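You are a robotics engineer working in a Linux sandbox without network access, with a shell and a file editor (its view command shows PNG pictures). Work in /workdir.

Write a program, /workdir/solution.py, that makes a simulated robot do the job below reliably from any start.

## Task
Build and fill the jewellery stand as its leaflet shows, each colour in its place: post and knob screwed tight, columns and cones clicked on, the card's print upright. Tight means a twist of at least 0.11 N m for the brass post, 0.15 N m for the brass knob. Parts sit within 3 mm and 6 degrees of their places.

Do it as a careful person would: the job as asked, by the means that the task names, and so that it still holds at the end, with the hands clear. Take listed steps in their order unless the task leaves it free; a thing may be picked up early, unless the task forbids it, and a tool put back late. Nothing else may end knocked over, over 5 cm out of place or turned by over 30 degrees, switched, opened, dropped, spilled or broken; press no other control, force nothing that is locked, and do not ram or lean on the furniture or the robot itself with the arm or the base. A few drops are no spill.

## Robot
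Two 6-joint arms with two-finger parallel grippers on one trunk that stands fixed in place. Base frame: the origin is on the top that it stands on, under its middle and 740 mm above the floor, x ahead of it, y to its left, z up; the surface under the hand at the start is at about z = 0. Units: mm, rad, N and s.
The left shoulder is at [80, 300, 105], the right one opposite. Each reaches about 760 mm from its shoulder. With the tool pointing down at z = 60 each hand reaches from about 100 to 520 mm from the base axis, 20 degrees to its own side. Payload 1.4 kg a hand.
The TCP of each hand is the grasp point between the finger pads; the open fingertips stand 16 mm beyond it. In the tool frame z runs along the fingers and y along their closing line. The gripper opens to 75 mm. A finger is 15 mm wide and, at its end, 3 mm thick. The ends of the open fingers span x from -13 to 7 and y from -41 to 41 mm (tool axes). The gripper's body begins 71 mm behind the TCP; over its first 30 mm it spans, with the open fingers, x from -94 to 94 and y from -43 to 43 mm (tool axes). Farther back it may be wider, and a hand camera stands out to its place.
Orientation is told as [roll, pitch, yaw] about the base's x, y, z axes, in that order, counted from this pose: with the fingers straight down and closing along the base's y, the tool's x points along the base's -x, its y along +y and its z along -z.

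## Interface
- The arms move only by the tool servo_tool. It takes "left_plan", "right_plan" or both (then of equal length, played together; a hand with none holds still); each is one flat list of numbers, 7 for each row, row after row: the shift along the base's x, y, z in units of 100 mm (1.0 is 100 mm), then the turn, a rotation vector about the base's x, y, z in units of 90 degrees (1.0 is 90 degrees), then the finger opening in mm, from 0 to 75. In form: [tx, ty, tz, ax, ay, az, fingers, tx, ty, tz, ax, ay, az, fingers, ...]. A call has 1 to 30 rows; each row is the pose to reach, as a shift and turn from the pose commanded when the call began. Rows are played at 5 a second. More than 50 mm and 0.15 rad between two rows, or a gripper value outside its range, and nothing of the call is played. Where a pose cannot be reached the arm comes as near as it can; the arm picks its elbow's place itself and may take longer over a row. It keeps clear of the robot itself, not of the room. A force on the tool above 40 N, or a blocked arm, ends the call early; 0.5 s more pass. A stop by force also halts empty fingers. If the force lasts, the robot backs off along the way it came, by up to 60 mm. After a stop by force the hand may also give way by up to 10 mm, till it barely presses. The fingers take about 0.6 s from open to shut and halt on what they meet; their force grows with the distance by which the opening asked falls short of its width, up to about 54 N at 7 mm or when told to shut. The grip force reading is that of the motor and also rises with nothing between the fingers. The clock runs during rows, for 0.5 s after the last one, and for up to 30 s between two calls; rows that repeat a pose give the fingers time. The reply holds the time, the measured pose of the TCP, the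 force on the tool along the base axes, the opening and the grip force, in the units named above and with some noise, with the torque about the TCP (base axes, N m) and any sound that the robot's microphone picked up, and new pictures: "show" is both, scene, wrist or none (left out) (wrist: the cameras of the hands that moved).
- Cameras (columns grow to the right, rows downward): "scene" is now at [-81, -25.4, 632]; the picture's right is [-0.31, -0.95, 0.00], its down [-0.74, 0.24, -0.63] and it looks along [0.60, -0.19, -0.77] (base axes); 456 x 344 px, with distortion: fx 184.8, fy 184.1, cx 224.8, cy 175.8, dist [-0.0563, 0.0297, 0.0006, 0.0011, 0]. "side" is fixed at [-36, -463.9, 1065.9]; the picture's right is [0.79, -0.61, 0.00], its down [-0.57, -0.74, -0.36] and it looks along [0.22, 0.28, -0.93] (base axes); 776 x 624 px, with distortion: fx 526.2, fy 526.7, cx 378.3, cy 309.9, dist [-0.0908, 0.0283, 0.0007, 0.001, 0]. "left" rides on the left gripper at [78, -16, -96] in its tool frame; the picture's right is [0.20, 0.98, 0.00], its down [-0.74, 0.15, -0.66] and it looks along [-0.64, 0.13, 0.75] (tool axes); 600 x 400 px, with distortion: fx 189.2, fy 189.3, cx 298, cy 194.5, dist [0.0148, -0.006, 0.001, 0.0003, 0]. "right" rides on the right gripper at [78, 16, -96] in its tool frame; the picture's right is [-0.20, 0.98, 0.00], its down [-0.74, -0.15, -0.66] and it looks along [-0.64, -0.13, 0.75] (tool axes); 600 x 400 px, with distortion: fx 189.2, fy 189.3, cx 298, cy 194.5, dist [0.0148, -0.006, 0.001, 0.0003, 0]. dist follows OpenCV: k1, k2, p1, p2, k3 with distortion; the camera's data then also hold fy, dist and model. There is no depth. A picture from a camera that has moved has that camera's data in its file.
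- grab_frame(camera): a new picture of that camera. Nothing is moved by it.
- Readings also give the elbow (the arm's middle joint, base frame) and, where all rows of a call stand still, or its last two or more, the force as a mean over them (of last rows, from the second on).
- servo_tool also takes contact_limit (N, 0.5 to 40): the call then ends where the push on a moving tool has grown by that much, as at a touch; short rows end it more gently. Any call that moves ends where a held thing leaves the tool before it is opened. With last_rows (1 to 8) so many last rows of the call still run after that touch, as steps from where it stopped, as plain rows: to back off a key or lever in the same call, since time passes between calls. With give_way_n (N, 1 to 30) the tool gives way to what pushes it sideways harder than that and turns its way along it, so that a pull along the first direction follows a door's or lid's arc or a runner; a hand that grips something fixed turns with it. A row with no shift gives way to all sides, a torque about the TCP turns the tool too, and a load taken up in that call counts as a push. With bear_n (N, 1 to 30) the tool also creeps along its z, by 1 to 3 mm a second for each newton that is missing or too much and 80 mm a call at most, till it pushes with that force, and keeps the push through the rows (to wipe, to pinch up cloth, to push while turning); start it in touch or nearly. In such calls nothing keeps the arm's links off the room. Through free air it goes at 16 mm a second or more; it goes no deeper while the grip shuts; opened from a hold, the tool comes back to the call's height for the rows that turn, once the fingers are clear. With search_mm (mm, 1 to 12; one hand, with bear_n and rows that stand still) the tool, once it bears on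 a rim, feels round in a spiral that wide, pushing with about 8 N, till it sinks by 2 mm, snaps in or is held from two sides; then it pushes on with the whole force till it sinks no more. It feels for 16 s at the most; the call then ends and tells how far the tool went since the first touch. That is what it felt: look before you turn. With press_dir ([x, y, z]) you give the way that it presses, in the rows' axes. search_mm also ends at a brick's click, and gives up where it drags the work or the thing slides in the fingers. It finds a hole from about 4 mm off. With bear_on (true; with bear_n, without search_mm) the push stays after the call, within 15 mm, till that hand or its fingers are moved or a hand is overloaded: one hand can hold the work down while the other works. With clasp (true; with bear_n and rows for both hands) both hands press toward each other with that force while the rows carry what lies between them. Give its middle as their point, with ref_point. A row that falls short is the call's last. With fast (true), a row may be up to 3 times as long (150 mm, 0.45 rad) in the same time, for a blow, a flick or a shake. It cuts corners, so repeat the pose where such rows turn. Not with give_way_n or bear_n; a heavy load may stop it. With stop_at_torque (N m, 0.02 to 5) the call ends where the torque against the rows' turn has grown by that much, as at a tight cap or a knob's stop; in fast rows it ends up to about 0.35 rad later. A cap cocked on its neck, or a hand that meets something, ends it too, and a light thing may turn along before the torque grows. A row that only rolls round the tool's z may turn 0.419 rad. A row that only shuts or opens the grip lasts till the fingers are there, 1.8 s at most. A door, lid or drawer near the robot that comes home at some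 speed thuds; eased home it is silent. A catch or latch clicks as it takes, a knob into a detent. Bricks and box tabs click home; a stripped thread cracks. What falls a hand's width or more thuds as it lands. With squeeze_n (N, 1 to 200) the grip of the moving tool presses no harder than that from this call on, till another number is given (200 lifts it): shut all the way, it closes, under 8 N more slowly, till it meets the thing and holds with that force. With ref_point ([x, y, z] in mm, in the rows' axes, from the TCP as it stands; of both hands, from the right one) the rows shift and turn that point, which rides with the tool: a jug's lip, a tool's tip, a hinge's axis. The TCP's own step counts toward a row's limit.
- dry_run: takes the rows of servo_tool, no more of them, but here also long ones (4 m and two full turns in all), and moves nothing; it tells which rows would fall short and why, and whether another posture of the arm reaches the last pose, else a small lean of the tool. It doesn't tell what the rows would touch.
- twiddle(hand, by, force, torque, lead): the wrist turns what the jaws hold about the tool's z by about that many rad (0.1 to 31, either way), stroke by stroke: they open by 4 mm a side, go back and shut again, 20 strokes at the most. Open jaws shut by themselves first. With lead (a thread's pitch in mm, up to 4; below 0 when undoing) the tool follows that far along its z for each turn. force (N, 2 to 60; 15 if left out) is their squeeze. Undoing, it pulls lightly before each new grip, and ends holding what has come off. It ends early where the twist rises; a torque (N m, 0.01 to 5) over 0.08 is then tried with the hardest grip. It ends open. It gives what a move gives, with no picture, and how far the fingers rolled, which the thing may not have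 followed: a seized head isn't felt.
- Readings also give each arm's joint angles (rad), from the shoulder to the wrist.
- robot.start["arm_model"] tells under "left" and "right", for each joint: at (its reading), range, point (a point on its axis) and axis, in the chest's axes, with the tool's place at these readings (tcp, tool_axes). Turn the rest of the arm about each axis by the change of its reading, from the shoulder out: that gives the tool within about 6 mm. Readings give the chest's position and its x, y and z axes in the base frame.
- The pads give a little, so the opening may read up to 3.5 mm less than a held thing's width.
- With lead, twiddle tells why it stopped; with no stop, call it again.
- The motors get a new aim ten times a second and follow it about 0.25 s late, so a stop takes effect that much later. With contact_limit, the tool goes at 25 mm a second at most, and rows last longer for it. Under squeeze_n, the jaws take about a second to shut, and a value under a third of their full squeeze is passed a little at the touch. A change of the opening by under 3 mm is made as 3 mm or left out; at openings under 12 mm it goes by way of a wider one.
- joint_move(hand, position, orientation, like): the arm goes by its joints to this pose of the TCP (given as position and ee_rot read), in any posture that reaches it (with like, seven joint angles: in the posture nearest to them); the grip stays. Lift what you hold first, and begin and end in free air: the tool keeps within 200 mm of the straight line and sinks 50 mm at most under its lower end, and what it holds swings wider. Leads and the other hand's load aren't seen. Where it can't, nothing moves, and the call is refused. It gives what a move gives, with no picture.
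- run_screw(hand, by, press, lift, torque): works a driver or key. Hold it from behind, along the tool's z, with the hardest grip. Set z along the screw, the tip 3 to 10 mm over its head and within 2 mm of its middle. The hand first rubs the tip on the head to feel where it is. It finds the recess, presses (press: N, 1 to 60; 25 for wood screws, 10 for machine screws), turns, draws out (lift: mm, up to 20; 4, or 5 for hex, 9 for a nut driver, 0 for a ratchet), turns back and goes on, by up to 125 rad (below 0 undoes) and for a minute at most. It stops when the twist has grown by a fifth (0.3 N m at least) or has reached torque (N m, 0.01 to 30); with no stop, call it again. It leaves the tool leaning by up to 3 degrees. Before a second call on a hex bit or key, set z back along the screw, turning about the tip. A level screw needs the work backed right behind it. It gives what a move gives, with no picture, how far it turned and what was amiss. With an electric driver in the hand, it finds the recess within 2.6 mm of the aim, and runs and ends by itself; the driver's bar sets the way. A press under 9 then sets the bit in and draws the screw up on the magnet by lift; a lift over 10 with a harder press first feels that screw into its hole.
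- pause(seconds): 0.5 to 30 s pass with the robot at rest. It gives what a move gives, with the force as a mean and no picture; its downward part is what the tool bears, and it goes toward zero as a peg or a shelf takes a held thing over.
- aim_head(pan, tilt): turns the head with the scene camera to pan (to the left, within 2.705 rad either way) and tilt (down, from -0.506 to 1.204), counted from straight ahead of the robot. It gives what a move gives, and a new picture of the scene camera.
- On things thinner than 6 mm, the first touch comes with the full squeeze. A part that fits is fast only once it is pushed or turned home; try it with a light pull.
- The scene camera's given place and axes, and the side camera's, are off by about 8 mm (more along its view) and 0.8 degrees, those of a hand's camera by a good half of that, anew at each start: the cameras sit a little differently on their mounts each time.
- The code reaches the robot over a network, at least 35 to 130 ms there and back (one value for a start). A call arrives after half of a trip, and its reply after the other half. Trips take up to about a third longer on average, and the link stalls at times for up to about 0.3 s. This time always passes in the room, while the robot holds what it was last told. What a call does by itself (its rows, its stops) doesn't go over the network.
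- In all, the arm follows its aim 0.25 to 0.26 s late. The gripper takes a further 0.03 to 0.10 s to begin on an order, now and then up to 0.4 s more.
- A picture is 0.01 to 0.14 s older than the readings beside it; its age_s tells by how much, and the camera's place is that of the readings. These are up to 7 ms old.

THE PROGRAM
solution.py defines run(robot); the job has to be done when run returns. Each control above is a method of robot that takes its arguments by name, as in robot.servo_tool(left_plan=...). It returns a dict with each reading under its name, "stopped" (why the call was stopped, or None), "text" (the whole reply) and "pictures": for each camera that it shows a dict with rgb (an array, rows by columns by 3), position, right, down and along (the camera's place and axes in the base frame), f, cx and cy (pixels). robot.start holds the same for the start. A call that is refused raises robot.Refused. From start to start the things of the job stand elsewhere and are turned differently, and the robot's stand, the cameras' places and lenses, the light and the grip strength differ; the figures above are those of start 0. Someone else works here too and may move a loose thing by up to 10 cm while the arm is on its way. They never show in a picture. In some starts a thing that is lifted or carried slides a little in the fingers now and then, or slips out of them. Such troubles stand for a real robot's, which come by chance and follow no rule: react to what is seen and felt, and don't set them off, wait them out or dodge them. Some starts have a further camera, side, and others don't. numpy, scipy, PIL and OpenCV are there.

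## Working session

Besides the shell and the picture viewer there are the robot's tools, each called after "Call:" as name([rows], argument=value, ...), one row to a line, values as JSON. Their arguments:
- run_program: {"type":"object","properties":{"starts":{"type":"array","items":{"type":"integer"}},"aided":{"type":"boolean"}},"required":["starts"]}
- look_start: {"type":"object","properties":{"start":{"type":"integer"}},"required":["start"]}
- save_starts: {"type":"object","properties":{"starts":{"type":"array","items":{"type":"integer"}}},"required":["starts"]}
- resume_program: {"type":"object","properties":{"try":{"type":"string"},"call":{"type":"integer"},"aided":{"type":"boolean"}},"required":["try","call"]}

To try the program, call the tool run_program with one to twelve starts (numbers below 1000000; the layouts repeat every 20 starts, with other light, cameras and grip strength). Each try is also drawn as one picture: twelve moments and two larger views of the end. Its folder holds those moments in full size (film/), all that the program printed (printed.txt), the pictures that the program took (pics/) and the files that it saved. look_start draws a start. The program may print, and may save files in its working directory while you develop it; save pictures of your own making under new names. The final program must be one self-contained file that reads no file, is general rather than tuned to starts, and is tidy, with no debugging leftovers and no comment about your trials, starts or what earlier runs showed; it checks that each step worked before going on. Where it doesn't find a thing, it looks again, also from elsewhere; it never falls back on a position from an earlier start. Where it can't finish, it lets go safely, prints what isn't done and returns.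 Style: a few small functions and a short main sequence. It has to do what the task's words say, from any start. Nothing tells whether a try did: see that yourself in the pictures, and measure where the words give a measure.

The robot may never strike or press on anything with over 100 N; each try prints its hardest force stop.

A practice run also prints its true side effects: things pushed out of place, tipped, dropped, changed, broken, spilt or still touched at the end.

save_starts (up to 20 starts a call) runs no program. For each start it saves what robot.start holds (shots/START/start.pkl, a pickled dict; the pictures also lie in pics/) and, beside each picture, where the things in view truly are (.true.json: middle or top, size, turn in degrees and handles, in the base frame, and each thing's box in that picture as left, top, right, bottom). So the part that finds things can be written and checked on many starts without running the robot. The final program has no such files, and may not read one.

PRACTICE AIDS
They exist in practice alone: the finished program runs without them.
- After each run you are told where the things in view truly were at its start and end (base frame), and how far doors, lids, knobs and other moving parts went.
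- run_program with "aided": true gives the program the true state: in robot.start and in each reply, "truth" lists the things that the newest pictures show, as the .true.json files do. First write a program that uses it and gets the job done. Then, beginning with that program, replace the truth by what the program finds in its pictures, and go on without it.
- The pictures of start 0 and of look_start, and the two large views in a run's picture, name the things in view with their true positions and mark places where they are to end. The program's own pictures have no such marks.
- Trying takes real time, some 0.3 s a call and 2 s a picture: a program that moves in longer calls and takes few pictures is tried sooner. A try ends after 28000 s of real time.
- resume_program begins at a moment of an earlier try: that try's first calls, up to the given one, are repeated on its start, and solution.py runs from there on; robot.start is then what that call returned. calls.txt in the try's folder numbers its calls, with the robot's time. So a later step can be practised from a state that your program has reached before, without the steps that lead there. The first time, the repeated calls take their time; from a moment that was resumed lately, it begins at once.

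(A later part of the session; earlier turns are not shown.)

```bash
cd /workdir && ls && for d in runs/029_start*; do echo == $d; grep "RESULT\|dipped\|drawn\|levelled\|slotted\|rails\|held\|bad\|TROUBLE" $d/dbg.txt | head -70; done
```

```text
D.pkl
Derr.pkl
F.pkl
G.pkl
V.pkl
__pycache__
an.py
an1.py
an2.py
an3.py
an4.py
an5.py
an6.py
an7.py
base0.py
base1.py
bench.py
body.py
build.sh
calls.py
cam.py
cardt.py
cardu.py
cardv.py
cardviews.pkl
cardz.py
dev.py
dev_tail.py
devlog.py
e1.py
e2.py
e3.py
e4.py
e5.py
e6.py
ed.py
eng.py
err1.py
fing.py
fr.py
fr2.py
hull.py
kin.py
leaf.py
lg.sh
lib.py
lib0.py
lib_015.py
lp.py
mont.py
mount.pkl
p1.py
pics
replay.py
runs
sf.py
shapefit.py
shots
solution.py
src
src_015
src_017
src_020
src_024
src_026
src_old3
start0
sv.py
sv2.py
sv3.py
t1.py
t10.py
t11.py
t12.py
t13.py
t14.py
t15.py
t16.py
t17.py
t2.py
t20.py
t21.py
t22.py
t23.py
t24.py
t3.py
t4.py
t5.py
t6.py
t7.py
t8.py
t9.py
t_plan.py
v
vw.py
x1.py
x10.py
x11.py
x12.py
x13.py
x2.py
x2b.py
x3.py
x4.py
x4b.py
x5.py
x6.py
x7.py
x8.py
x9.py
== runs/029_start40
  held [38] [65] [-1.1 -0.6 -1.1  0.4  3.3 -7.3]  [47] [  2.5  -0.5  -4.1  -2.6 -82.7 -10.1] w 2.1
  held [54] [56] [ 1.4 -0.6 -0.4 -5.6 -7.5 -7. ]  [53] [  2.8  -0.3  -3.1  -2.2 -28.9  -6.6] w 2.1
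  held [59] [59] [  1.2  -0.6  -0.3  -4.9  -3.8 -12. ]  [58] [  2.2  -0.3  -2.7  -2.7 -16.1 -11.5] w 2.1
  dipped [-4.8  0.8  6.2] t125 F[-0.7, 1.1, 2.3] M[-0.03, 0.04, -0.01] w2.1 f54 
  drawn [ 0.2 -0.1  6. ] t128 F[-2.1, 3.4, -2.4] M[0.0, -0.02, -0.04] w2.1 f53 
  levelled [0.7 0.6 4.7] t129 F[2.1, -0.7, 1.7] M[0.07, 0.02, 0.07] w2.1 f54 
  slotted [-0.   0.7 -1.3] t134 F[-2.2, -0.5, 7.8] M[-0.03, 0.05, 0.03] w2.1 f54 
  rails 1.5845413 0.0 slant 0.01 title 35.0
RESULT 0 True (array([ 95.1, -54. ,  22. ]), 0, [18.0, 63.0])
  held [39] [44] [ 0.6 -0.2 -0.2 -2.   4.9 -7.6]  [39] [ 0.7 -0.1 -2.7 -4.1  7.4 -7.4] w 2.1
  held [48] [48] [ -0.1  -0.3  -0.4  -1.8   0.4 -13.1]  [47] [  0.1  -0.2  -2.2  -3.3  11.5 -11.4] w 2.1
  held [56] [56] [ -0.2  -0.3  -0.4  -0.1   2.2 -12.6]  [55] [ -0.1  -0.2  -2.6  -2.5  16.8 -10.5] w 2.1
  dipped [-4.9  0.6  7.3] t170 F[2.2, -1.8, 0.9] M[0.03, 0.05, 0.04] w2.1 f54 
  drawn [0.5 0.6 6.3] t172 F[-3.4, 3.1, -1.6] M[0.01, 0.03, -0.05] w2.1 f55 
  levelled [0.8 0.6 3.5] t174 F[1.9, -1.1, 1.1] M[0.11, 0.02, 0.01] w2.1 f54 
  slotted [-0.6  0.8  0.2] t177 F[-1.8, -0.4, 6.0] M[-0.16, 0.08, -0.07] w2.1 f54 
  rails 1.5663997 0.0 slant 0.01 title 34.5
RESULT 1 True (array([ 95.1, -54. ,  22. ]), 0, [18.0, 63.0])
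  held [41] [43] [ 0.6 -0.2 -0.3 -3.3  3.  -7.1]  [40] [ 1.4 -0.1 -2.6 -4.2 -6.8 -4.9] w 2.1
  held [48] [48] [  0.1  -0.3  -0.2  -3.3   0.3 -13.3]  [47] [  0.4  -0.2  -1.6  -3.8   4.6 -12.2] w 2.1
bad 10.14622283533626
  rails 1.5616162 0.0 slant 0.14 title 38.5
  rails 1.2795482 0.0 slant 0.13 title 38.5
RESULT 2 False (array([100.2, -53.6,  26. ]), 9, [18.0, 72.0])
  held [21] [35] [ -2.8  -0.   -0.6   8.2 -26.3   4.5]  [24] [ -4.7  -0.2  -2.6   3.  -41.8  -5.3] w 2.1
  held [26] [45] [ -2.    0.2  -0.3   1.3 -17.1   4.3] SLID [35] [  -2.2   -0.1   -1.2   -5.  -135.7   -8.9] w 2.1
  held [53] [57] [-0.2  0.3 -0.1  1.8 26.9  8.2]  [50] [-0.2  0.2  1.4  0.4 65.1 11.1] w 2.1
  dipped [-4.3  0.9  7.4] t248 F[-0.1, 0.7, 3.1] M[-0.09, 0.01, 0.04] w2.1 f54 
  drawn [0.5 0.4 7.9] t250 F[-2.5, 3.9, -0.9] M[0.0, -0.01, 0.0] w2.1 f54 
  levelled [0.7 0.6 5.3] t252 F[1.7, -1.0, 1.9] M[0.09, 0.03, 0.04] w2.1 f54 
  slotted [0.3 1.2 3.2] t255 F[0.5, 1.4, 7.2] M[-0.17, 0.03, 0.0] w2.1 f54 
  held [36] [44] [-0.5  0.  -0.   7.9 13.2 -2.6]  [36] [-2.1 -0.  -0.1  4.9 63.9 -5.5] w 2.1
  dipped [-5.1  0.6  7.8] t266 F[2.1, -2.0, 5.5] M[-0.1, 0.03, 0.01] w2.1 f54 
  drawn [-0.1  0.1  8.4] t268 F[-1.9, 3.6, 0.7] M[-0.04, -0.01, -0.01] w2.1 f54 
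  levelled [-0.1  0.4  4.6] t270 F[1.5, -1.7, 3.3] M[0.05, -0.05, 0.05] w2.1 f54 
  slotted [-1.   0.5  3.7] t272 F[-3.2, -1.9, 8.4] M[-0.27, -0.05, 0.01] w2.1 f54 
  held [33] [49] [-0.2 -0.  -0.   4.4  5.9  3.9]  [33] [-0.5 -0.1 -0.1  2.7 13.5  3.2] w 2.1
  dipped [-4.7  1.4  7.9] t284 F[-1.7, -2.9, 4.5] M[-0.11, -0.01, 0.04] w2.1 f54 
  drawn [0.2 0.6 8.6] t287 F[-3.0, 4.2, 0.6] M[0.02, -0.05, -0.08] w2.1 f54 
  levelled [0.3 0.7 5.2] t289 F[2.0, -1.0, 2.2] M[0.02, 0.02, 0.05] w2.1 f54 
  slotted [-0.2  1.2  4.1] t292 F[-1.5, -1.0, 7.3] M[-0.15, 0.03, 0.04] w2.1 f54 
  held [53] [58] [-1.   0.2 -0.5  7.5 33.9  5.3]  [57] [-1.9 -0.  -3.1 -2.7 92.4  5.5] w 2.1
  dipped [-2.8  0.5  7.2] t302 F[0.3, -1.4, 3.4] M[-0.04, 0.01, 0.03] w2.1 f54 
  drawn [0.8 0.2 8.1] t304 F[-3.2, 3.6, 0.4] M[-0.02, 0.03, -0.06] w2.1 f54 
  levelled [0.9 0.3 4.3] t306 F[1.9, -2.3, 1.8] M[0.08, 0.02, -0.03] w2.1 f54 
  slotted [0.3 0.6 3.4] t309 F[-3.3, -0.7, 8.4] M[-0.2, -0.02, -0.03] w2.1 f54 
  held [50] [53] [ 0.7  0.4  0.4  2.6 30.4 17.2]  [49] [ 0.5  0.3  0.3 -5.7 73.8 18.3] w 2.1
  dipped [-5.   0.4  7.1] t318 F[-0.8, -1.4, 4.5] M[-0.08, 0.02, 0.03] w2.1 f54 
  drawn [-1.1 -0.2  8.2] t320 F[-2.3, 5.0, 0.0] M[-0.01, 0.02, -0.03] w2.1 f54 
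  levelled [-0.9  0.2  4.9] t323 F[1.6, -0.2, 1.6] M[0.09, 0.03, 0.0] w2.1 f54 
  slotted [-1.5  0.4  3. ] t325 F[-0.6, -1.7, 7.3] M[-0.15, 0.01, 0.0] w2.1 f54 
  held [52] [53] [ 1.1  0.4  0.5  0.4 28.4 18.3]  [52] [ 1.1  0.3  0.5 -5.5 35.4 17.9] w 2.1
  dipped [-6.   1.   7.2] t337 F[0.5, 0.0, 3.6] M[-0.05, -0.02, -0.04] w2.1 f54 
  drawn [-1.9 -0.1  7.8] t339 F[-2.9, 4.0, -1.1] M[-0.01, 0.0, -0.05] w2.1 f54 
  levelled [-2.2  0.5  4.3] t341 F[3.1, -1.1, 1.3] M[0.1, 0.01, 0.03] w2.1 f54 
  slotted [-2.6  1.4  2.7] t344 F[-1.4, 0.5, 7.2] M[-0.28, 0.04, -0.09] w2.1 f54 
  held [39] [48] [-0.8  0.2 -0.  11.9 23.9 -2.9]  [39] [-2.4  0.   0.1  4.9 72.5 -5.8] w 2.1
  dipped [-3.5 -0.8  7.4] t355 F[-0.1, -2.1, 4.7] M[-0.1, 0.0, 0.04] w2.1 f54 
  drawn [ 0.8 -0.6  8. ] t358 F[-1.6, 4.4, 1.1] M[-0.05, 0.04, -0.04] w2.1 f54 
  levelled [ 1.1 -0.1  4.6] t360 F[2.1, -1.5, 2.9] M[0.03, 0.0, 0.04] w2.1 f54 
  slotted [0.3 0.5 3.6] t362 F[-0.3, -0.5, 7.7] M[-0.18, -0.01, 0.0] w2.1 f55 
TROUBLE Trouble('the card does not go into its slot') t362
  held [53] [53] [-1.   0.3 -0.1 15.7 38.4  1.9]  [49] [-2.5  0.1 -1.2  5.4 91.3  0.5] w 2.1
  held [30] [30] [-0.  -0.2 -0.3  5.  -0.1 -1.5]  [30] [ 0.2 -0.2 -1.7  3.7  6.  -0.9] w 2.1
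  dipped [-6.   0.2  7.8] t380 F[0.6, -0.3, 6.1] M[0.17, 0.07, 0.05] w2.1 f54 
  drawn [-1.2  0.5  8.8] t383 F[-3.0, -3.1, -0.3] M[-0.06, -0.03, 0.07] w2.1 f54 
  levelled [-0.6  0.2  5.8] t385 F[0.1, 0.2, -1.6] M[-0.08, 0.01, -0.02] w2.1 f54 
  slotted [-1.9 -0.1  4.1] t387 F[-0.6, 3.2, 9.8] M[0.29, 0.08, 0.0] w2.1 f54 
  held [55] [57] [-2.2  0.  -1.2 12.9 58.7 -2.1]  [55] [ -3.4  -0.1  -1.4   8.7 106.1  -3. ] w 2.1
  dipped [-5.6  0.   7.5] t396 F[0.6, -2.8, 4.2] M[0.09, 0.08, 0.06] w2.1 f54 
== runs/029_start41
  held [55] [75] [ 1.1 -0.4 -0.4  4.3  9.9 -3. ]  [53] [ 1.6 -0.2 -1.9  4.5  9.4 -1.5] w 2.0
  held [48] [53] [ 1.6 -0.4 -0.4  5.4  3.8  3. ]  [47] [  2.6  -0.2  -2.5   3.3 -13.9   2.8] w 2.0
  held [41] [45] [ 1.2 -0.4 -0.3  9.4  9.   1.6]  [40] [ 2.  -0.2 -2.5  5.7  0.9  2.3] w 2.0
  dipped [-5.1 -0.7  7.3] t118 F[2.3, 0.3, 2.3] M[0.02, 0.04, -0.04] w2.0 f53 
  drawn [ 0.6 -0.3  5.9] t120 F[-0.1, -2.8, 2.2] M[0.06, 0.01, 0.06] w2.0 f53 
  levelled [ 0.6 -0.7  3.1] t121 F[2.4, -0.4, 1.8] M[-0.11, -0.06, -0.06] w2.0 f53 
  slotted [ 0.  -0.3 -2.1] t126 F[-0.8, -0.2, 6.8] M[0.12, 0.08, 0.02] w2.0 f52 
  rails 1.3500098 0.0 slant 0.00 title 35.0
RESULT 0 True (array([ 93.9, -56. ,  22. ]), 0, [18.0, 63.0])
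  held [40] [44] [-0.3 -0.1 -0.3  1.7 -8.1  3.3]  [40] [  0.2  -0.   -0.8   0.5 -29.9   1.9] w 2.0
  held [40] [40] [-0.5 -0.  -0.3 -0.4 -7.2  0.9]  [40] [ -0.3   0.   -0.7  -1.  -14.    0.4] w 2.0
  held [37] [37] [-0.5 -0.2 -0.4  4.9 -8.8  4.1]  [36] [ -0.1  -0.1  -1.3   3.4 -19.4   3.3] w 2.0
  dipped [-5.1  0.7  4.7] t158 F[0.2, -1.4, 2.7] M[-0.02, 0.07, 0.0] w2.0 f53 
  drawn [-1.   0.4  5.2] t161 F[-1.9, -3.3, -2.3] M[-0.03, 0.06, 0.06] w2.0 f52 
  levelled [-1.   0.1  2.1] t163 F[1.9, 0.2, 2.4] M[-0.12, 0.01, -0.07] w2.0 f53 
  slotted [-2.8  1.   0.1] t166 F[0.8, 2.2, 6.6] M[0.17, 0.06, -0.04] w2.0 f53 
  rails 1.3595647 0.0 slant 0.01 title 35.0
RESULT 1 True (array([ 94.9, -55.8,  22. ]), 0, [18.0, 63.0])
  held [41] [45] [ 0.5 -0.1 -0.1  0.7 -3.7  5.6]  [41] [  1.1   0.   -0.6   0.4 -22.    4. ] w 2.0
  held [45] [47] [ 0.5 -0.1 -0.1  1.5 -4.3  5.8]  [43] [  1.1  -0.   -0.7   1.5 -22.6   4.9] w 2.0
bad 8.422390385078494
  rails 1.3468171 0.0 slant -0.15 title 38.5
  rails 1.6290642 0.0 slant -0.15 title 38.5
RESULT 2 False (array([ 89.8, -55.6,  26. ]), 9, [18.0, 72.0])
  held [28] [40] [0.5 0.1 0.2 1.  9.  4.1]  [29] [ 0.5  0.1  0.9  1.5 28.4  4.8] w 2.2
  held [37] [53] [ 3.3 -0.2  0.4 -1.1  8.9 11.6]  [44] [ -5.9   0.1  -0.9   0.7 -32.2   4.7] w 2.0
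  held [32] [38] [ -1.7  -0.   -0.4   2.1 -17.6   2. ]  [32] [ -3.2  -0.   -0.9   1.6 -17.4   1.4] w 2.0
  dipped [-4.1 -0.2 14.1] t231 F[1.4, 1.5, 5.5] M[0.11, 0.07, -0.03] w2.0 f53 
  held [31] [50] [ 1.1 -0.   0.2  0.3  9.6  3.3] SLID [43] [ -6.1   0.1  -0.9  -0.4 -24.5   2.1] w 2.0
  dipped [-4.2 -3.2 17.2] t238 F[-0.4, 1.1, 9.6] M[0.27, 0.04, -0.03] w2.0 f53 
  held [40] [40] [-0.2  0.1 -0.  -0.2  8.8 -7.7]  [40] [-1.   0.  -0.1 -1.6 36.3 -6. ] w 2.0
  dipped [-5.4  1.5  5.9] t249 F[0.2, 2.0, 4.8] M[-0.06, 0.06, -0.03] w2.0 f53 
  drawn [-2.5  1.3  6.7] t252 F[-3.5, -4.5, -1.7] M[0.0, 0.0, 0.06] w2.0 f53 
  levelled [-2.8  1.   3.5] t254 F[1.6, 0.3, 2.2] M[-0.1, 0.07, -0.02] w2.2 f54 
  slotted [-3.6  1.2  1.2] t257 F[-0.8, 0.8, 9.2] M[0.25, 0.03, 0.04] w2.0 f53 
  held [48] [48] [-0.3  0.  -0.1  2.3  5.  -0. ]  [48] [-0.4  0.  -0.5  0.6 13.5  0.5] w 2.0
  dipped [-5.4 -2.5 17.5] t265 F[1.0, 0.4, 9.6] M[0.22, 0.05, 0.0] w2.0 f53 
  held [54] [55] [-0.3 -0.  -0.2  7.5 11.1  4.9]  [54] [-0.4 -0.  -0.9  4.  23.4  5.3] w 2.0
  dipped [-5.7  0.1  6.1] t276 F[-0.5, 1.2, 2.6] M[-0.08, 0.08, 0.0] w2.0 f53 
  drawn [-2.7  0.7  7.3] t278 F[-2.1, -5.4, -1.8] M[-0.05, -0.03, 0.07] w2.0 f53 
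  levelled [-2.4  0.1  4.1] t280 F[1.1, 1.3, 1.6] M[-0.1, 0.04, -0.07] w2.0 f53 
  slotted [-3.4  0.5  1.6] t283 F[0.5, -1.9, 8.8] M[0.29, 0.05, -0.03] w2.0 f52 
  held [46] [46] [-0.2  0.  -0.1  3.   5.1  2.3]  [46] [-0.3  0.  -0.4  1.6 13.6  2.8] w 2.0
  dipped [-5.   1.7  6.1] t295 F[1.7, -0.5, 4.3] M[0.15, 0.02, -0.05] w2.0 f53 
< truncated lines 264-387 >
... -8.8]  [30] [-4.  -0.1 -1.4  2.9 -8.4 -4. ] w 2.2
  held [63] [65] [-3.   0.  -1.4 -1.4  9.8  2.2]  [57] [-4.2  0.1 -1.6 -0.4  2.8 -2.9] w 2.2
  dipped [-4.1  0.4  6.7] t226 F[0.5, 0.0, 4.3] M[0.08, 0.1, -0.06] w2.2 f50 
  drawn [-1.6  0.1  6.3] t228 F[-1.9, 5.1, 0.0] M[0.04, 0.01, -0.07] w2.2 f50 
  levelled [-1.6  0.7  3.6] t230 F[2.2, -0.9, 2.0] M[0.09, -0.05, 0.04] w2.2 f50 
  slotted [-2.3  1.3  1.5] t233 F[-1.8, -2.1, 8.8] M[0.15, 0.03, -0.04] w2.2 f50 
  held [57] [59] [ -1.4   0.2  -0.2   2.5 -14.1  13.8]  [56] [ -2.6   0.1  -0.2   1.8 -20.6   7.5] w 2.2
  dipped [-5.   0.5  6.1] t242 F[0.1, 0.1, 2.5] M[0.04, 0.02, -0.03] w2.2 f50 
  drawn [-2.6  0.1  6.1] t244 F[-2.6, 5.6, -2.1] M[0.03, -0.04, -0.12] w2.2 f50 
  levelled [-2.7  0.3  4.1] t246 F[2.3, -1.0, 2.2] M[0.12, 0.02, -0.02] w2.2 f50 
  slotted [-3.9  0.7  0.1] t249 F[0.9, 2.0, 8.1] M[-0.23, 0.09, -0.03] w2.2 f50 
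  rails 1.6132958 0.026794624 slant 0.01 title 35.0
RESULT 3 True (array([ 94. , -55.8,  22. ]), 0, [18.0, 63.0])
  held [40] [44] [-0.2 -0.1 -0.2 -3.5 -3.8 -3.5]  [40] [  0.1  -0.   -0.7  -3.6 -10.5  -3.5] w 2.1
  held [42] [45] [-0.2  0.  -0.1 -6.1 -1.9 -6.3]  [42] [-0.1  0.  -0.6 -6.5 -0.8 -6. ] w 2.1
  held [56] [56] [-0.3 -0.1 -0.3 -1.4 -4.  -3.5]  [56] [-0.1 -0.1 -1.  -1.7 -2.8 -3.1] w 2.1
  dipped [-5.1  0.4  5.5] t281 F[1.6, -0.7, 2.2] M[0.0, 0.09, -0.04] w2.1 f50 
  drawn [0.1 0.8 6.4] t283 F[-1.2, 3.1, -1.4] M[0.03, 0.02, -0.06] w2.1 f50 
  levelled [0.4 0.6 2.7] t285 F[2.5, -0.4, 1.8] M[0.12, 0.01, 0.04] w2.1 f50 
  slotted [-0.7  1.2  1.2] t288 F[1.6, -0.3, 8.2] M[-0.21, 0.04, 0.02] w2.1 f50 
  held [48] [48] [-0.4 -0.  -0.1 -3.6 -1.1 -8. ]  [48] [-0.5 -0.  -0.4 -4.1  6.1 -7.3] w 2.1
  dipped [-4.9  0.1  5.7] t298 F[-0.6, 0.5, 1.9] M[0.06, 0.03, 0.05] w2.1 f50 
  drawn [-0.1 -0.   5.8] t301 F[-2.3, 4.2, -1.4] M[0.02, 0.01, -0.04] w2.1 f50 
  levelled [0.1 0.5 4.2] t302 F[2.6, -1.2, 1.9] M[0.1, -0.02, 0.03] w2.1 f50 
  slotted [-0.   0.7  0.7] t306 F[-0.1, 0.7, 8.5] M[-0.14, 0.07, 0.01] w2.1 f51 
  rails 1.5698571 0.044982422 slant 0.00 title 35.0
RESULT 4 True (array([ 95. , -55.7,  22. ]), 0, [18.0, 63.0])
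  held [44] [46] [-0.6 -0.1 -0.4 -1.3 -4.7 -5.5]  [43] [-0.6 -0.1 -1.4 -2.2  2.9 -4.7] w 2.1
  held [39] [43] [-0.7  0.  -0.3 -3.2 -1.4 -8.2]  [39] [-1.2  0.  -1.1 -4.8 20.1 -7.1] w 2.1
bad 8.564294752896053
  rails 1.5674402 0.0056076176 slant -0.15 title 38.5
  rails 1.5200523 0.005338992 slant -0.15 title 39.0
RESULT 5 False (array([ 92. , -54.8,  26. ]), 8, [18.0, 71.0])
  held [20] [31] [  0.6  -0.1   0.   -3.7  22.1 -17.7]  [23] [  1.   -0.1  -0.8  -3.3 118.5 -11.8] w 2.1
  held [29] [36] [ 0.4 -0.2 -0.1  2.1  6.8 -4.8]  [39] [ 4.8 -0.2 -0.3  4.9 34.7 -1.6] w 2.1
  held [56] [57] [ 3.2 -0.5  0.2 -1.1 21.2 -5.7]  [59] [ 5.3 -0.2 -1.2  1.2 33.6 -1.8] w 2.1
  dipped [-5.9  0.8  9.3] t372 F[1.8, 1.3, 1.7] M[-0.03, 0.04, -0.03] w2.1 f50 
  held [47] [52] [ 3.  -0.5  0.2 -1.2 21.6 -6.3]  [50] [ 5.3 -0.2 -1.1  0.6 28.1 -1.7] w 2.1
  dipped [-5.6 -0.2  6.5] t380 F[0.4, 0.6, 1.9] M[0.1, 0.06, 0.02] w2.1 f50 
  drawn [ 2.6 -0.   5.4] t382 F[-3.8, 2.6, -1.2] M[0.0, 0.02, -0.05] w2.1 f50 
  levelled [3.  0.4 2. ] t384 F[-1.0, -0.4, 2.4] M[0.1, -0.04, 0.04] w2.1 f50 
  slotted [ 1.3  0.4 -0.2] t387 F[1.1, -0.8, 8.2] M[0.2, 0.05, 0.01] w2.1 f50 
  rails 1.5899367 0.0309909 slant -0.01 title 34.5
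RESULT 6 True (array([ 94. , -55.8,  22. ]), 0, [18.0, 63.0])
  held [45] [47] [ 0.9 -0.2  0.  -3.2  1.3 -0.9]  [45] [  1.6  -0.1  -0.7  -3.2 -16.8  -1.9] w 2.1
== runs/029_start53
  held [57] [68] [ 0.1 -0.2 -0.4  4.8 28.3 -8.8]  [57] [-0.2 -0.1 -3.3 -1.6 76.8 -1.5] w 1.9
  held [33] [44] [  0.8  -0.2  -0.1   0.6  13.4 -10.8]  [33] [ 0.7 -0.1 -1.6 -1.4 33.8 -8.3] w 1.9
  held [58] [58] [ 1.1 -0.3 -0.3  1.3  8.5 -6. ]  [58] [ 1.5 -0.1 -2.3 -0.2 14.7 -3.9] w 1.9
  dipped [-4.1 -1.   4.2] t120 F[0.1, 1.0, 1.0] M[0.06, 0.06, -0.06] w1.9 f58 
  drawn [ 0.2 -0.7  4.7] t122 F[-2.0, 2.6, -1.0] M[0.02, 0.04, -0.06] w1.9 f58 
  levelled [ 0.2 -0.9  3.3] t124 F[1.4, -1.4, 1.5] M[0.1, -0.03, 0.09] w1.9 f58 
  slotted [-0.3 -1.3 -1.1] t129 F[0.7, 0.5, 9.2] M[-0.06, 0.06, 0.07] w1.9 f58 
  rails 1.6416688 0.002178707 slant -0.02 title 35.0
RESULT 0 True (array([ 94.5, -55.5,  22. ]), 0, [18.0, 63.0])
  held [26] [33] [ 1.  -0.2  0.1  3.5 10.1 -1.4]  [36] [ 3.9 -0.2  0.3  5.8 68.6  3. ] w 1.9
  held [38] [41] [ 0.9 -0.2  0.1  3.8 11.1 -3.1]  [38] [ 0.9 -0.1 -0.7  2.8 21.6 -1.6] w 1.9
  held [57] [57] [ 1.5 -0.3 -0.1 -2.9  1.5 -0.9]  [57] [ 2.3 -0.1 -1.5 -1.7 -7.8 -0.4] w 1.9
  dipped [-4.6 -0.1  6.1] t165 F[-0.5, -0.4, 4.7] M[0.08, 0.09, 0.0] w1.9 f58 
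  drawn [-0.5  0.   5.7] t167 F[-1.7, 3.9, -1.5] M[0.01, 0.05, -0.08] w1.9 f58 
  levelled [-0.6  0.   3. ] t169 F[1.7, -0.4, 2.4] M[0.06, -0.02, 0.05] w1.9 f58 
  slotted [-2.5 -0.1  1.1] t172 F[-1.5, 1.5, 9.3] M[0.25, 0.13, 0.0] w1.9 f58 
  held [51] [51] [ 1.4 -0.2 -0.  -2.2  4.7  0.4]  [51] [ 2.2 -0.  -1.2 -1.8 -4.4  0.9] w 1.9
  dipped [-5.8 -0.3  6.2] t182 F[0.8, 0.3, 2.1] M[0.06, 0.04, -0.06] w1.9 f58 
  drawn [-1.3 -0.3  5. ] t184 F[-1.9, 2.5, -1.0] M[0.01, 0.04, -0.03] w1.9 f58 
  levelled [-1.4 -0.4  3.5] t186 F[1.6, 0.7, 2.2] M[0.1, -0.05, 0.04] w1.9 f58 
  slotted [-3.3 -0.5  0.6] t190 F[-0.5, 0.5, 7.4] M[0.12, 0.09, -0.02] w1.9 f58 
  rails 1.68419 0.00074558886 slant 0.00 title 35.0
RESULT 1 True (array([ 93.5, -55.3,  22. ]), 0, [18.0, 63.0])
  held [30] [35] [ 0.3 -0.3 -0.2  5.8  9.6 -8.2]  [30] [ 0.  -0.2 -1.5  3.7 39.5 -5.9] w 2.1
  held [37] [40] [ 0.3 -0.3 -0.2  5.5  9.8 -8.9]  [36] [ 0.1 -0.2 -1.6  3.7 36.6 -5.6] w 2.1
bad 7.290465673569528
  rails 1.6407708 0.0 slant 0.15 title 38.5
  rails 1.1990058 0.0 slant 0.13 title 38.5
RESULT 2 False (array([ 97.4, -55.9,  26. ]), 8, [18.0, 71.0])
  held [17] [34] [-0.1 -0.2 -0.3  5.5  1.2 -2.8] SLID [30] [  0.4  -0.2  -1.5  -1.8 171.4 -17. ] w 2.1
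  held [32] [50] [ 0.1  0.2  0.3 -3.4 -4.3  6.1]  [32] [  0.4   0.1   1.4  -2.1 -25.3   3.9] w 2.1
  held [23] [55] [ 0.1  0.2  0.2 -2.  -8.9 11.1] SLID [43] [  -7.2    0.2   -0.5   -6.2 -147.2    6.5] w 2.1
  dipped [-4.4  0.4  7.6] t263 F[-0.2, -0.6, 4.3] M[0.01, 0.05, 0.03] w2.1 f58 
  drawn [-0.3  0.2  6.3] t266 F[-1.4, 4.3, 0.1] M[0.02, 0.05, -0.02] w2.1 f58 
  levelled [-0.8  0.   2.7] t268 F[1.2, -1.5, 2.3] M[0.14, 0.03, 0.06] w2.1 f58 
  slotted [-1.5  0.5  2.7] t270 F[-1.8, -2.6, 8.1] M[0.12, 0.06, 0.08] w2.1 f58 
  held [37] [39] [ 0.1  0.   0.  -6.4 -7.8 -4.6]  [37] [  0.8   0.    0.6  -4.8 -42.9  -5.5] w 2.1
  dipped [-4.2 -0.3  6.6] t280 F[0.5, 0.5, 2.9] M[-0.01, 0.09, -0.04] w2.1 f58 
  drawn [-1.4  1.1  6.2] t282 F[-3.1, 3.7, -2.1] M[-0.05, 0.04, -0.05] w2.1 f58 
  levelled [-1.7  0.2  3.9] t284 F[1.1, -0.3, 1.7] M[0.07, -0.05, 0.07] w2.1 f58 
  slotted [-2.7  0.1  1.3] t287 F[-2.1, -0.3, 9.7] M[0.16, 0.03, 0.06] w2.1 f58 
  held [41] [42] [ 0.1 -0.1 -0.  -2.4 -9.   1. ]  [40] [  0.6  -0.    0.2  -0.6 -31.4   0.6] w 2.1
  dipped [-4.2  2.9 15.4] t294 F[-0.6, -1.6, 8.7] M[-0.19, 0.01, 0.04] w2.1 f58 
  held [45] [45] [  0.1  -0.1  -0.1  -2.  -10.    1.8]  [45] [  0.5  -0.   -0.4  -0.3 -21.8   1.5] w 2.1
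  dipped [-5.3  0.   7.3] t303 F[0.9, -0.2, 5.5] M[0.09, 0.05, -0.06] w2.1 f58 
  drawn [-1.  -0.3  6.5] t305 F[-1.2, 3.6, -0.7] M[0.02, 0.02, -0.04] w2.1 f58 
  levelled [-1.2 -0.1  3.1] t307 F[1.6, -1.4, 1.0] M[0.13, 0.02, 0.08] w2.1 f58 
  slotted [-2.   0.2  2.7] t310 F[-1.4, -0.5, 9.5] M[0.2, 0.03, 0.07] w2.1 f58 
  held [38] [41] [  0.2  -0.1  -0.1  -6.3 -14.5  -1.4]  [38] [  1.2  -0.    0.1  -3.7 -57.4  -1.8] w 2.1
  dipped [-4.9  0.1  8.2] t318 F[-0.2, -1.1, 2.7] M[0.02, 0.04, 0.08] w2.1 f57 
  drawn [-0.7  0.3  7.2] t321 F[-1.9, 5.8, -1.5] M[0.01, -0.02, -0.06] w2.1 f58 
  levelled [-1.3 -0.6  4.9] t323 F[1.7, -2.1, 2.3] M[0.08, 0.0, 0.05] w2.1 f58 
  slotted [-2.5 -0.2  1.5] t326 F[0.3, -1.4, 7.9] M[0.14, 0.07, 0.1] w2.1 f58 
  held [34] [40] [  0.8   0.    0.1 -10.4 -15.2   1.3]  [35] [  2.3   0.1   0.7  -7.  -84.9  -0.8] w 2.1
  dipped [-4.5  4.4 15.1] t336 F[-1.2, -1.0, 8.3] M[-0.23, 0.04, -0.07] w2.1 f58 
  held [40] [42] [  0.2  -0.1  -0.1  -3.5 -14.3   2.8]  [42] [  0.9  -0.    0.1  -0.8 -44.7   1.7] w 2.1
  dipped [-5.  -2.8 16.1] t342 F[0.4, -1.5, 6.9] M[-0.15, 0.02, 0.01] w2.1 f58 
TROUBLE Trouble('the card does not go into its slot') t342
  held [48] [49] [ 0.  -0.1 -0.1  2.3 -2.8  3.5]  [48] [ 0.2 -0.1 -0.5  2.6 -4.9  3.9] w 2.1
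  held [34] [35] [-0.4 -0.1 -0.3  5.4 -2.5  3.4]  [32] [-0.5 -0.1 -1.2  3.7  0.2  2.4] w 2.1
  dipped [-5.1  0.7  7. ] t361 F[2.0, -0.4, 2.7] M[0.04, 0.06, 0.02] w2.1 f58 
  drawn [-0.7  0.7  7.2] t362 F[1.0, -3.0, 2.5] M[0.02, 0.06, 0.05] w2.1 f58 
  levelled [-1.2 -0.2  3. ] t364 F[-2.4, 0.3, -2.6] M[-0.13, -0.03, -0.04] w2.1 f58 
  slotted [-1.6  0.3  2.5] t366 F[1.4, 0.2, 3.9] M[0.04, 0.05, 0.05] w2.1 f58 
  held [42] [42] [ 0.1 -0.  -0.1 -0.6 -3.   3.1]  [42] [ 0.4  0.  -0.5 -0.3 -9.6  3.2] w 2.1
  dipped [-5.2  1.7  6.9] t378 F[1.4, -0.9, 1.6] M[-0.03, 0.05, 0.08] w2.1 f58 
  drawn [-1.   1.8  7.2] t380 F[0.9, -3.4, 1.6] M[-0.03, 0.05, 0.09] w2.1 f58 
  levelled [-1.7  1.1  1.9] t382 F[-0.5, -0.1, -2.1] M[-0.13, -0.05, -0.06] w2.1 f59 
  slotted [-2.8  1.5  1. ] t385 F[-1.9, 1.8, 11.3] M[-0.19, 0.0, 0.0] w2.1 f58 
  held [44] [44] [ 0.2 -0.1 -0.1 -0.  -6.4  5.7]  [45] [  0.5   0.   -0.4   1.2 -14.9   6. ] w 2.1
== runs/029_start57
  held [49] [64] [ 0.7 -0.1  0.1 -2.1  7.8 -1.3]  [50] [ 0.9 -0.1 -0.5 -2.6 10.5  0.1] w 2.0
  held [47] [47] [ 0.9 -0.1  0.1 -1.2  7.6 -0.4]  [47] [ 1.3 -0.  -0.4 -1.3  1.5 -0.3] w 2.0
  held [59] [59] [ 0.8 -0.1  0.   2.4 11.   0.6]  [58] [ 0.9 -0.  -1.2  1.  21.7  1.9] w 2.0
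  dipped [-4.8  0.6  6.4] t116 F[2.3, -0.6, 1.8] M[0.0, 0.06, -0.03] w2.0 f60 
  drawn [0.3 0.6 5.4] t118 F[-1.5, 2.8, -1.9] M[0.0, 0.05, -0.04] w2.0 f60 
  levelled [1.1 0.1 2.3] t119 F[1.0, -0.7, 0.5] M[0.05, 0.01, 0.02] w2.0 f60 
  slotted [-0.6  0.  -1.5] t124 F[-1.1, -1.5, 10.6] M[-0.02, 0.1, 0.03] w2.0 f60 
  rails 1.4075723 0.0013184273 slant 0.00 title 34.5
RESULT 0 True (array([ 96.1, -54.8,  22. ]), 0, [18.0, 63.0])
  held [48] [48] [ 0.8 -0.1  0.1 -1.5  5.6 -1.3]  [47] [ 1.2 -0.1 -0.6 -1.3 -0.4 -1.3] w 2.0
  held [44] [46] [ 0.8 -0.1  0.1 -4.   6.3 -4.9]  [44] [ 1.1 -0.  -0.5 -4.   2.1 -4.7] w 2.0
  held [57] [57] [ 0.7 -0.1  0.   0.6  9.3 -2.7]  [56] [ 0.8 -0.  -0.8 -0.4 16.1 -1.8] w 2.0
  dipped [-5.4  0.3  7. ] t162 F[0.1, 0.4, 1.8] M[-0.05, 0.04, -0.03] w2.0 f60 
  drawn [-0.3 -0.1  4.9] t163 F[-0.4, 2.3, 2.1] M[0.03, 0.07, -0.01] w2.0 f60 
  levelled [0.4 0.  3.8] t164 F[0.4, -0.6, 2.0] M[0.04, -0.02, 0.04] w2.0 f60 
  slotted [-0.9  0.3 -1.2] t169 F[0.1, -2.2, 6.9] M[0.18, 0.05, 0.06] w2.0 f60 
  rails 1.4133507 0.0066323685 slant 0.00 title 34.5
RESULT 1 True (array([ 95.1, -54.9,  22. ]), 0, [18.0, 63.0])
  held [48] [48] [ 0.5 -0.1 -0.   0.7  4.6  0.2]  [47] [ 0.8 -0.  -0.8  0.5  5.7  0.7] w 2.0
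  held [51] [51] [ 0.6 -0.1 -0.  -0.1  2.4  0. ]  [50] [ 0.9 -0.1 -0.9 -0.  -2.3 -0. ] w 2.0
bad 7.606847540789097
  rails 1.433538 3.0203608e-05 slant 0.16 title 38.5
  rails 1.0969481 0.0003684412 slant 0.15 title 39.5
RESULT 2 False (array([100.1, -54.5,  26. ]), 9, [18.0, 72.0])
  held [36] [44] [ -3.7   0.5  -0.5   4.6 -23.8   8.9]  [36] [ -6.4   0.2  -0.7  -1.6 -15.6  -1.6] w 2.0
  held [33] [48] [ -3.2   0.5  -0.4   5.2 -15.3   7.3]  [39] [-6.8  0.2 -0.7 -1.5 -6.1 -5.3] w 2.0
  held [60] [61] [-5.3  0.2 -1.8 -1.7  6.9  5.1]  [60] [-6.9  0.2 -1.1 -1.4 11.5  0. ] w 2.0
  dipped [-5.9  0.8  8.2] t246 F[0.1, -0.2, 3.6] M[0.06, 0.08, -0.01] w2.0 f60 
  drawn [-1.5  0.8  7.8] t248 F[-0.8, 4.1, -0.9] M[0.01, 0.02, -0.05] w2.0 f60 
  levelled [-2.4  0.6  4.1] t250 F[0.9, -0.2, 1.6] M[0.09, 0.0, 0.02] w2.0 f60 
  slotted [-3.   1.4  3.5] t252 F[1.4, -1.1, 4.7] M[0.0, 0.1, -0.09] w2.0 f59 
  held [55] [60] [-4.5  0.2 -1.4 -0.1 -7.6 12.7]  [52] [ -6.3   0.1  -1.1   1.  -20.2   3.5] w 2.0
  dipped [-4.3  0.4  6.6] t263 F[3.0, -1.2, 1.7] M[0.07, 0.03, -0.03] w2.0 f60 
  drawn [-2.   0.2  7.9] t265 F[-0.9, 5.3, -0.9] M[0.07, 0.01, -0.04] w2.0 f60 
  levelled [-2.6  0.1  4.5] t267 F[1.9, -1.0, 2.1] M[0.12, 0.05, 0.05] w2.0 f60 
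  slotted [-3.6  0.6  2.1] t270 F[-0.4, -2.6, 6.1] M[0.0, 0.08, 0.06] w2.0 f60 
  held [60] [61] [-5.2  0.2 -1.8 -2.1 -0.1  8.2]  [54] [ -6.6   0.2  -0.9   1.1 -11.4   2. ] w 2.0
  dipped [-5.1  1.1  7.6] t279 F[-0.5, 0.1, 4.4] M[0.07, 0.06, -0.06] w2.0 f60 
  drawn [-2.4  0.4  7.7] t281 F[-1.3, 5.0, -1.1] M[0.02, 0.02, -0.05] w2.0 f60 
  levelled [-2.4  0.1  4.9] t283 F[1.5, -0.7, 2.6] M[0.11, 0.02, 0.04] w2.0 f60 
  slotted [-3.1  0.7  2.2] t286 F[-0.2, -0.4, 8.9] M[0.08, 0.13, -0.01] w2.0 f60 
  held [43] [53] [ -3.4   0.3  -0.6   1.3 -36.7  18.2]  [46] [ -6.    0.1  -0.4  -0.2 -37.4   0.6] w 2.0
  dipped [-3.8  0.1  6.3] t297 F[-0.1, -0.5, 3.1] M[0.0, 0.01, -0.03] w2.0 f60 
  drawn [-2.2 -0.5  7.3] t299 F[-0.8, 5.6, -0.7] M[-0.01, -0.03, -0.05] w2.0 f60 
  levelled [-2.3  0.   5.9] t301 F[1.1, -0.8, 2.3] M[0.15, -0.02, 0.0] w2.0 f60 
  slotted [-3.3  0.3  1.8] t304 F[-3.2, -1.0, 10.2] M[-0.22, 0.07, -0.02] w2.0 f60 
  held [25] [48] [-1.3  0.2 -0.1  1.6 -4.2  0.9] SLID [40] [ -6.1   0.1  -0.6  -1.3 -32.3  -2.1] w 2.0
  dipped [-6.1  0.1  6.2] t314 F[1.0, 1.8, 2.9] M[-0.01, 0.07, 0.0] w2.0 f60 
  drawn [-0.2  0.1  7.1] t316 F[-1.1, 5.2, -0.9] M[-0.01, -0.01, -0.06] w2.0 f60 
  levelled [-0.4  0.6  4. ] t318 F[0.7, -1.7, 1.8] M[0.08, 0.0, 0.04] w2.0 f60 
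  slotted [-1.6  1.4  2. ] t321 F[0.0, -0.3, 7.9] M[-0.25, 0.07, 0.06] w2.0 f60 
  held [39] [45] [-0.1  0.1  0.   0.   3.6 -4.6]  [37] [-0.4  0.   0.2 -0.9 11.2 -5. ] w 2.0
  dipped [-5.5  4.1 17.2] t328 F[0.5, 0.0, 10.0] M[-0.24, 0.08, 0.03] w2.0 f60 
  held [47] [52] [ 0.1 -0.  -0.   0.4 -2.1  7.8]  [48] [ 0.2  0.  -0.1  0.9 -6.1  8.1] w 2.0
  dipped [-5.4 -2.4 17.8] t336 F[-1.1, -0.4, 11.8] M[-0.25, 0.07, 0.01] w2.0 f60 
TROUBLE Trouble('the card does not go into its slot') t336
  held [53] [53] [-0.3  0.2  0.   7.3 13.3  5.2]  [52] [-0.9  0.  -0.3  3.2 35.1  5. ] w 2.0
  held [52] [52] [-0.3  0.1 -0.1  3.9  5.4  4.7]  [51] [-0.5  0.  -0.3  1.9 16.7  4.6] w 2.0
  dipped [-4.9  0.7  6. ] t353 F[0.5, 1.0, 5.1] M[0.05, 0.01, 0.01] w2.0 f60 
  drawn [-2.2  1.1  7.5] t355 F[-1.8, -4.5, -1.3] M[-0.04, -0.06, 0.06] w2.0 f60 
  levelled [-2.4  0.6  4.8] t357 F[1.0, 0.7, 2.4] M[-0.11, 0.0, -0.02] w2.0 f60 
  slotted [-3.   0.6  2. ] t360 F[-0.1, 0.5, 10.5] M[0.3, 0.08, -0.01] w2.0 f60 
  held [53] [53] [-0.5  0.1 -0.1  6.4  9.9  4.1]  [53] [-1.   0.  -1.   2.4 33.2  4. ] w 2.0
  dipped [-6.   0.2  6.2] t367 F[0.1, 1.3, 0.9] M[-0.05, 0.03, -0.03] w2.0 f60 
  drawn [-2.1  0.2  6.7] t369 F[-1.8, -4.4, -2.0] M[-0.11, -0.04, 0.06] w2.0 f60 
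  levelled [-1.4  0.1  4.6] t371 F[0.8, 0.1, 2.3] M[-0.1, 0.02, -0.05] w2.0 f60 
  slotted [-2.8  0.5  1.3] t374 F[-1.8, 0.9, 11.0] M[0.32, 0.06, -0.01] w2.0 f60 
  held [58] [58] [-0.9  0.  -0.5  4.6 21.1  2.5]  [58] [-1.2  0.  -0.7  4.1 33.   2.3] w 2.0
  dipped [-5.3  0.9  7.2] t382 F[1.7, -0.5, 1.1] M[-0.04, 0.03, 0.02] w2.0 f60 
  drawn [-1.7  0.4  7.2] t384 F[-1.3, -4.3, -2.7] M[-0.07, -0.04, 0.09] w2.0 f60 
```

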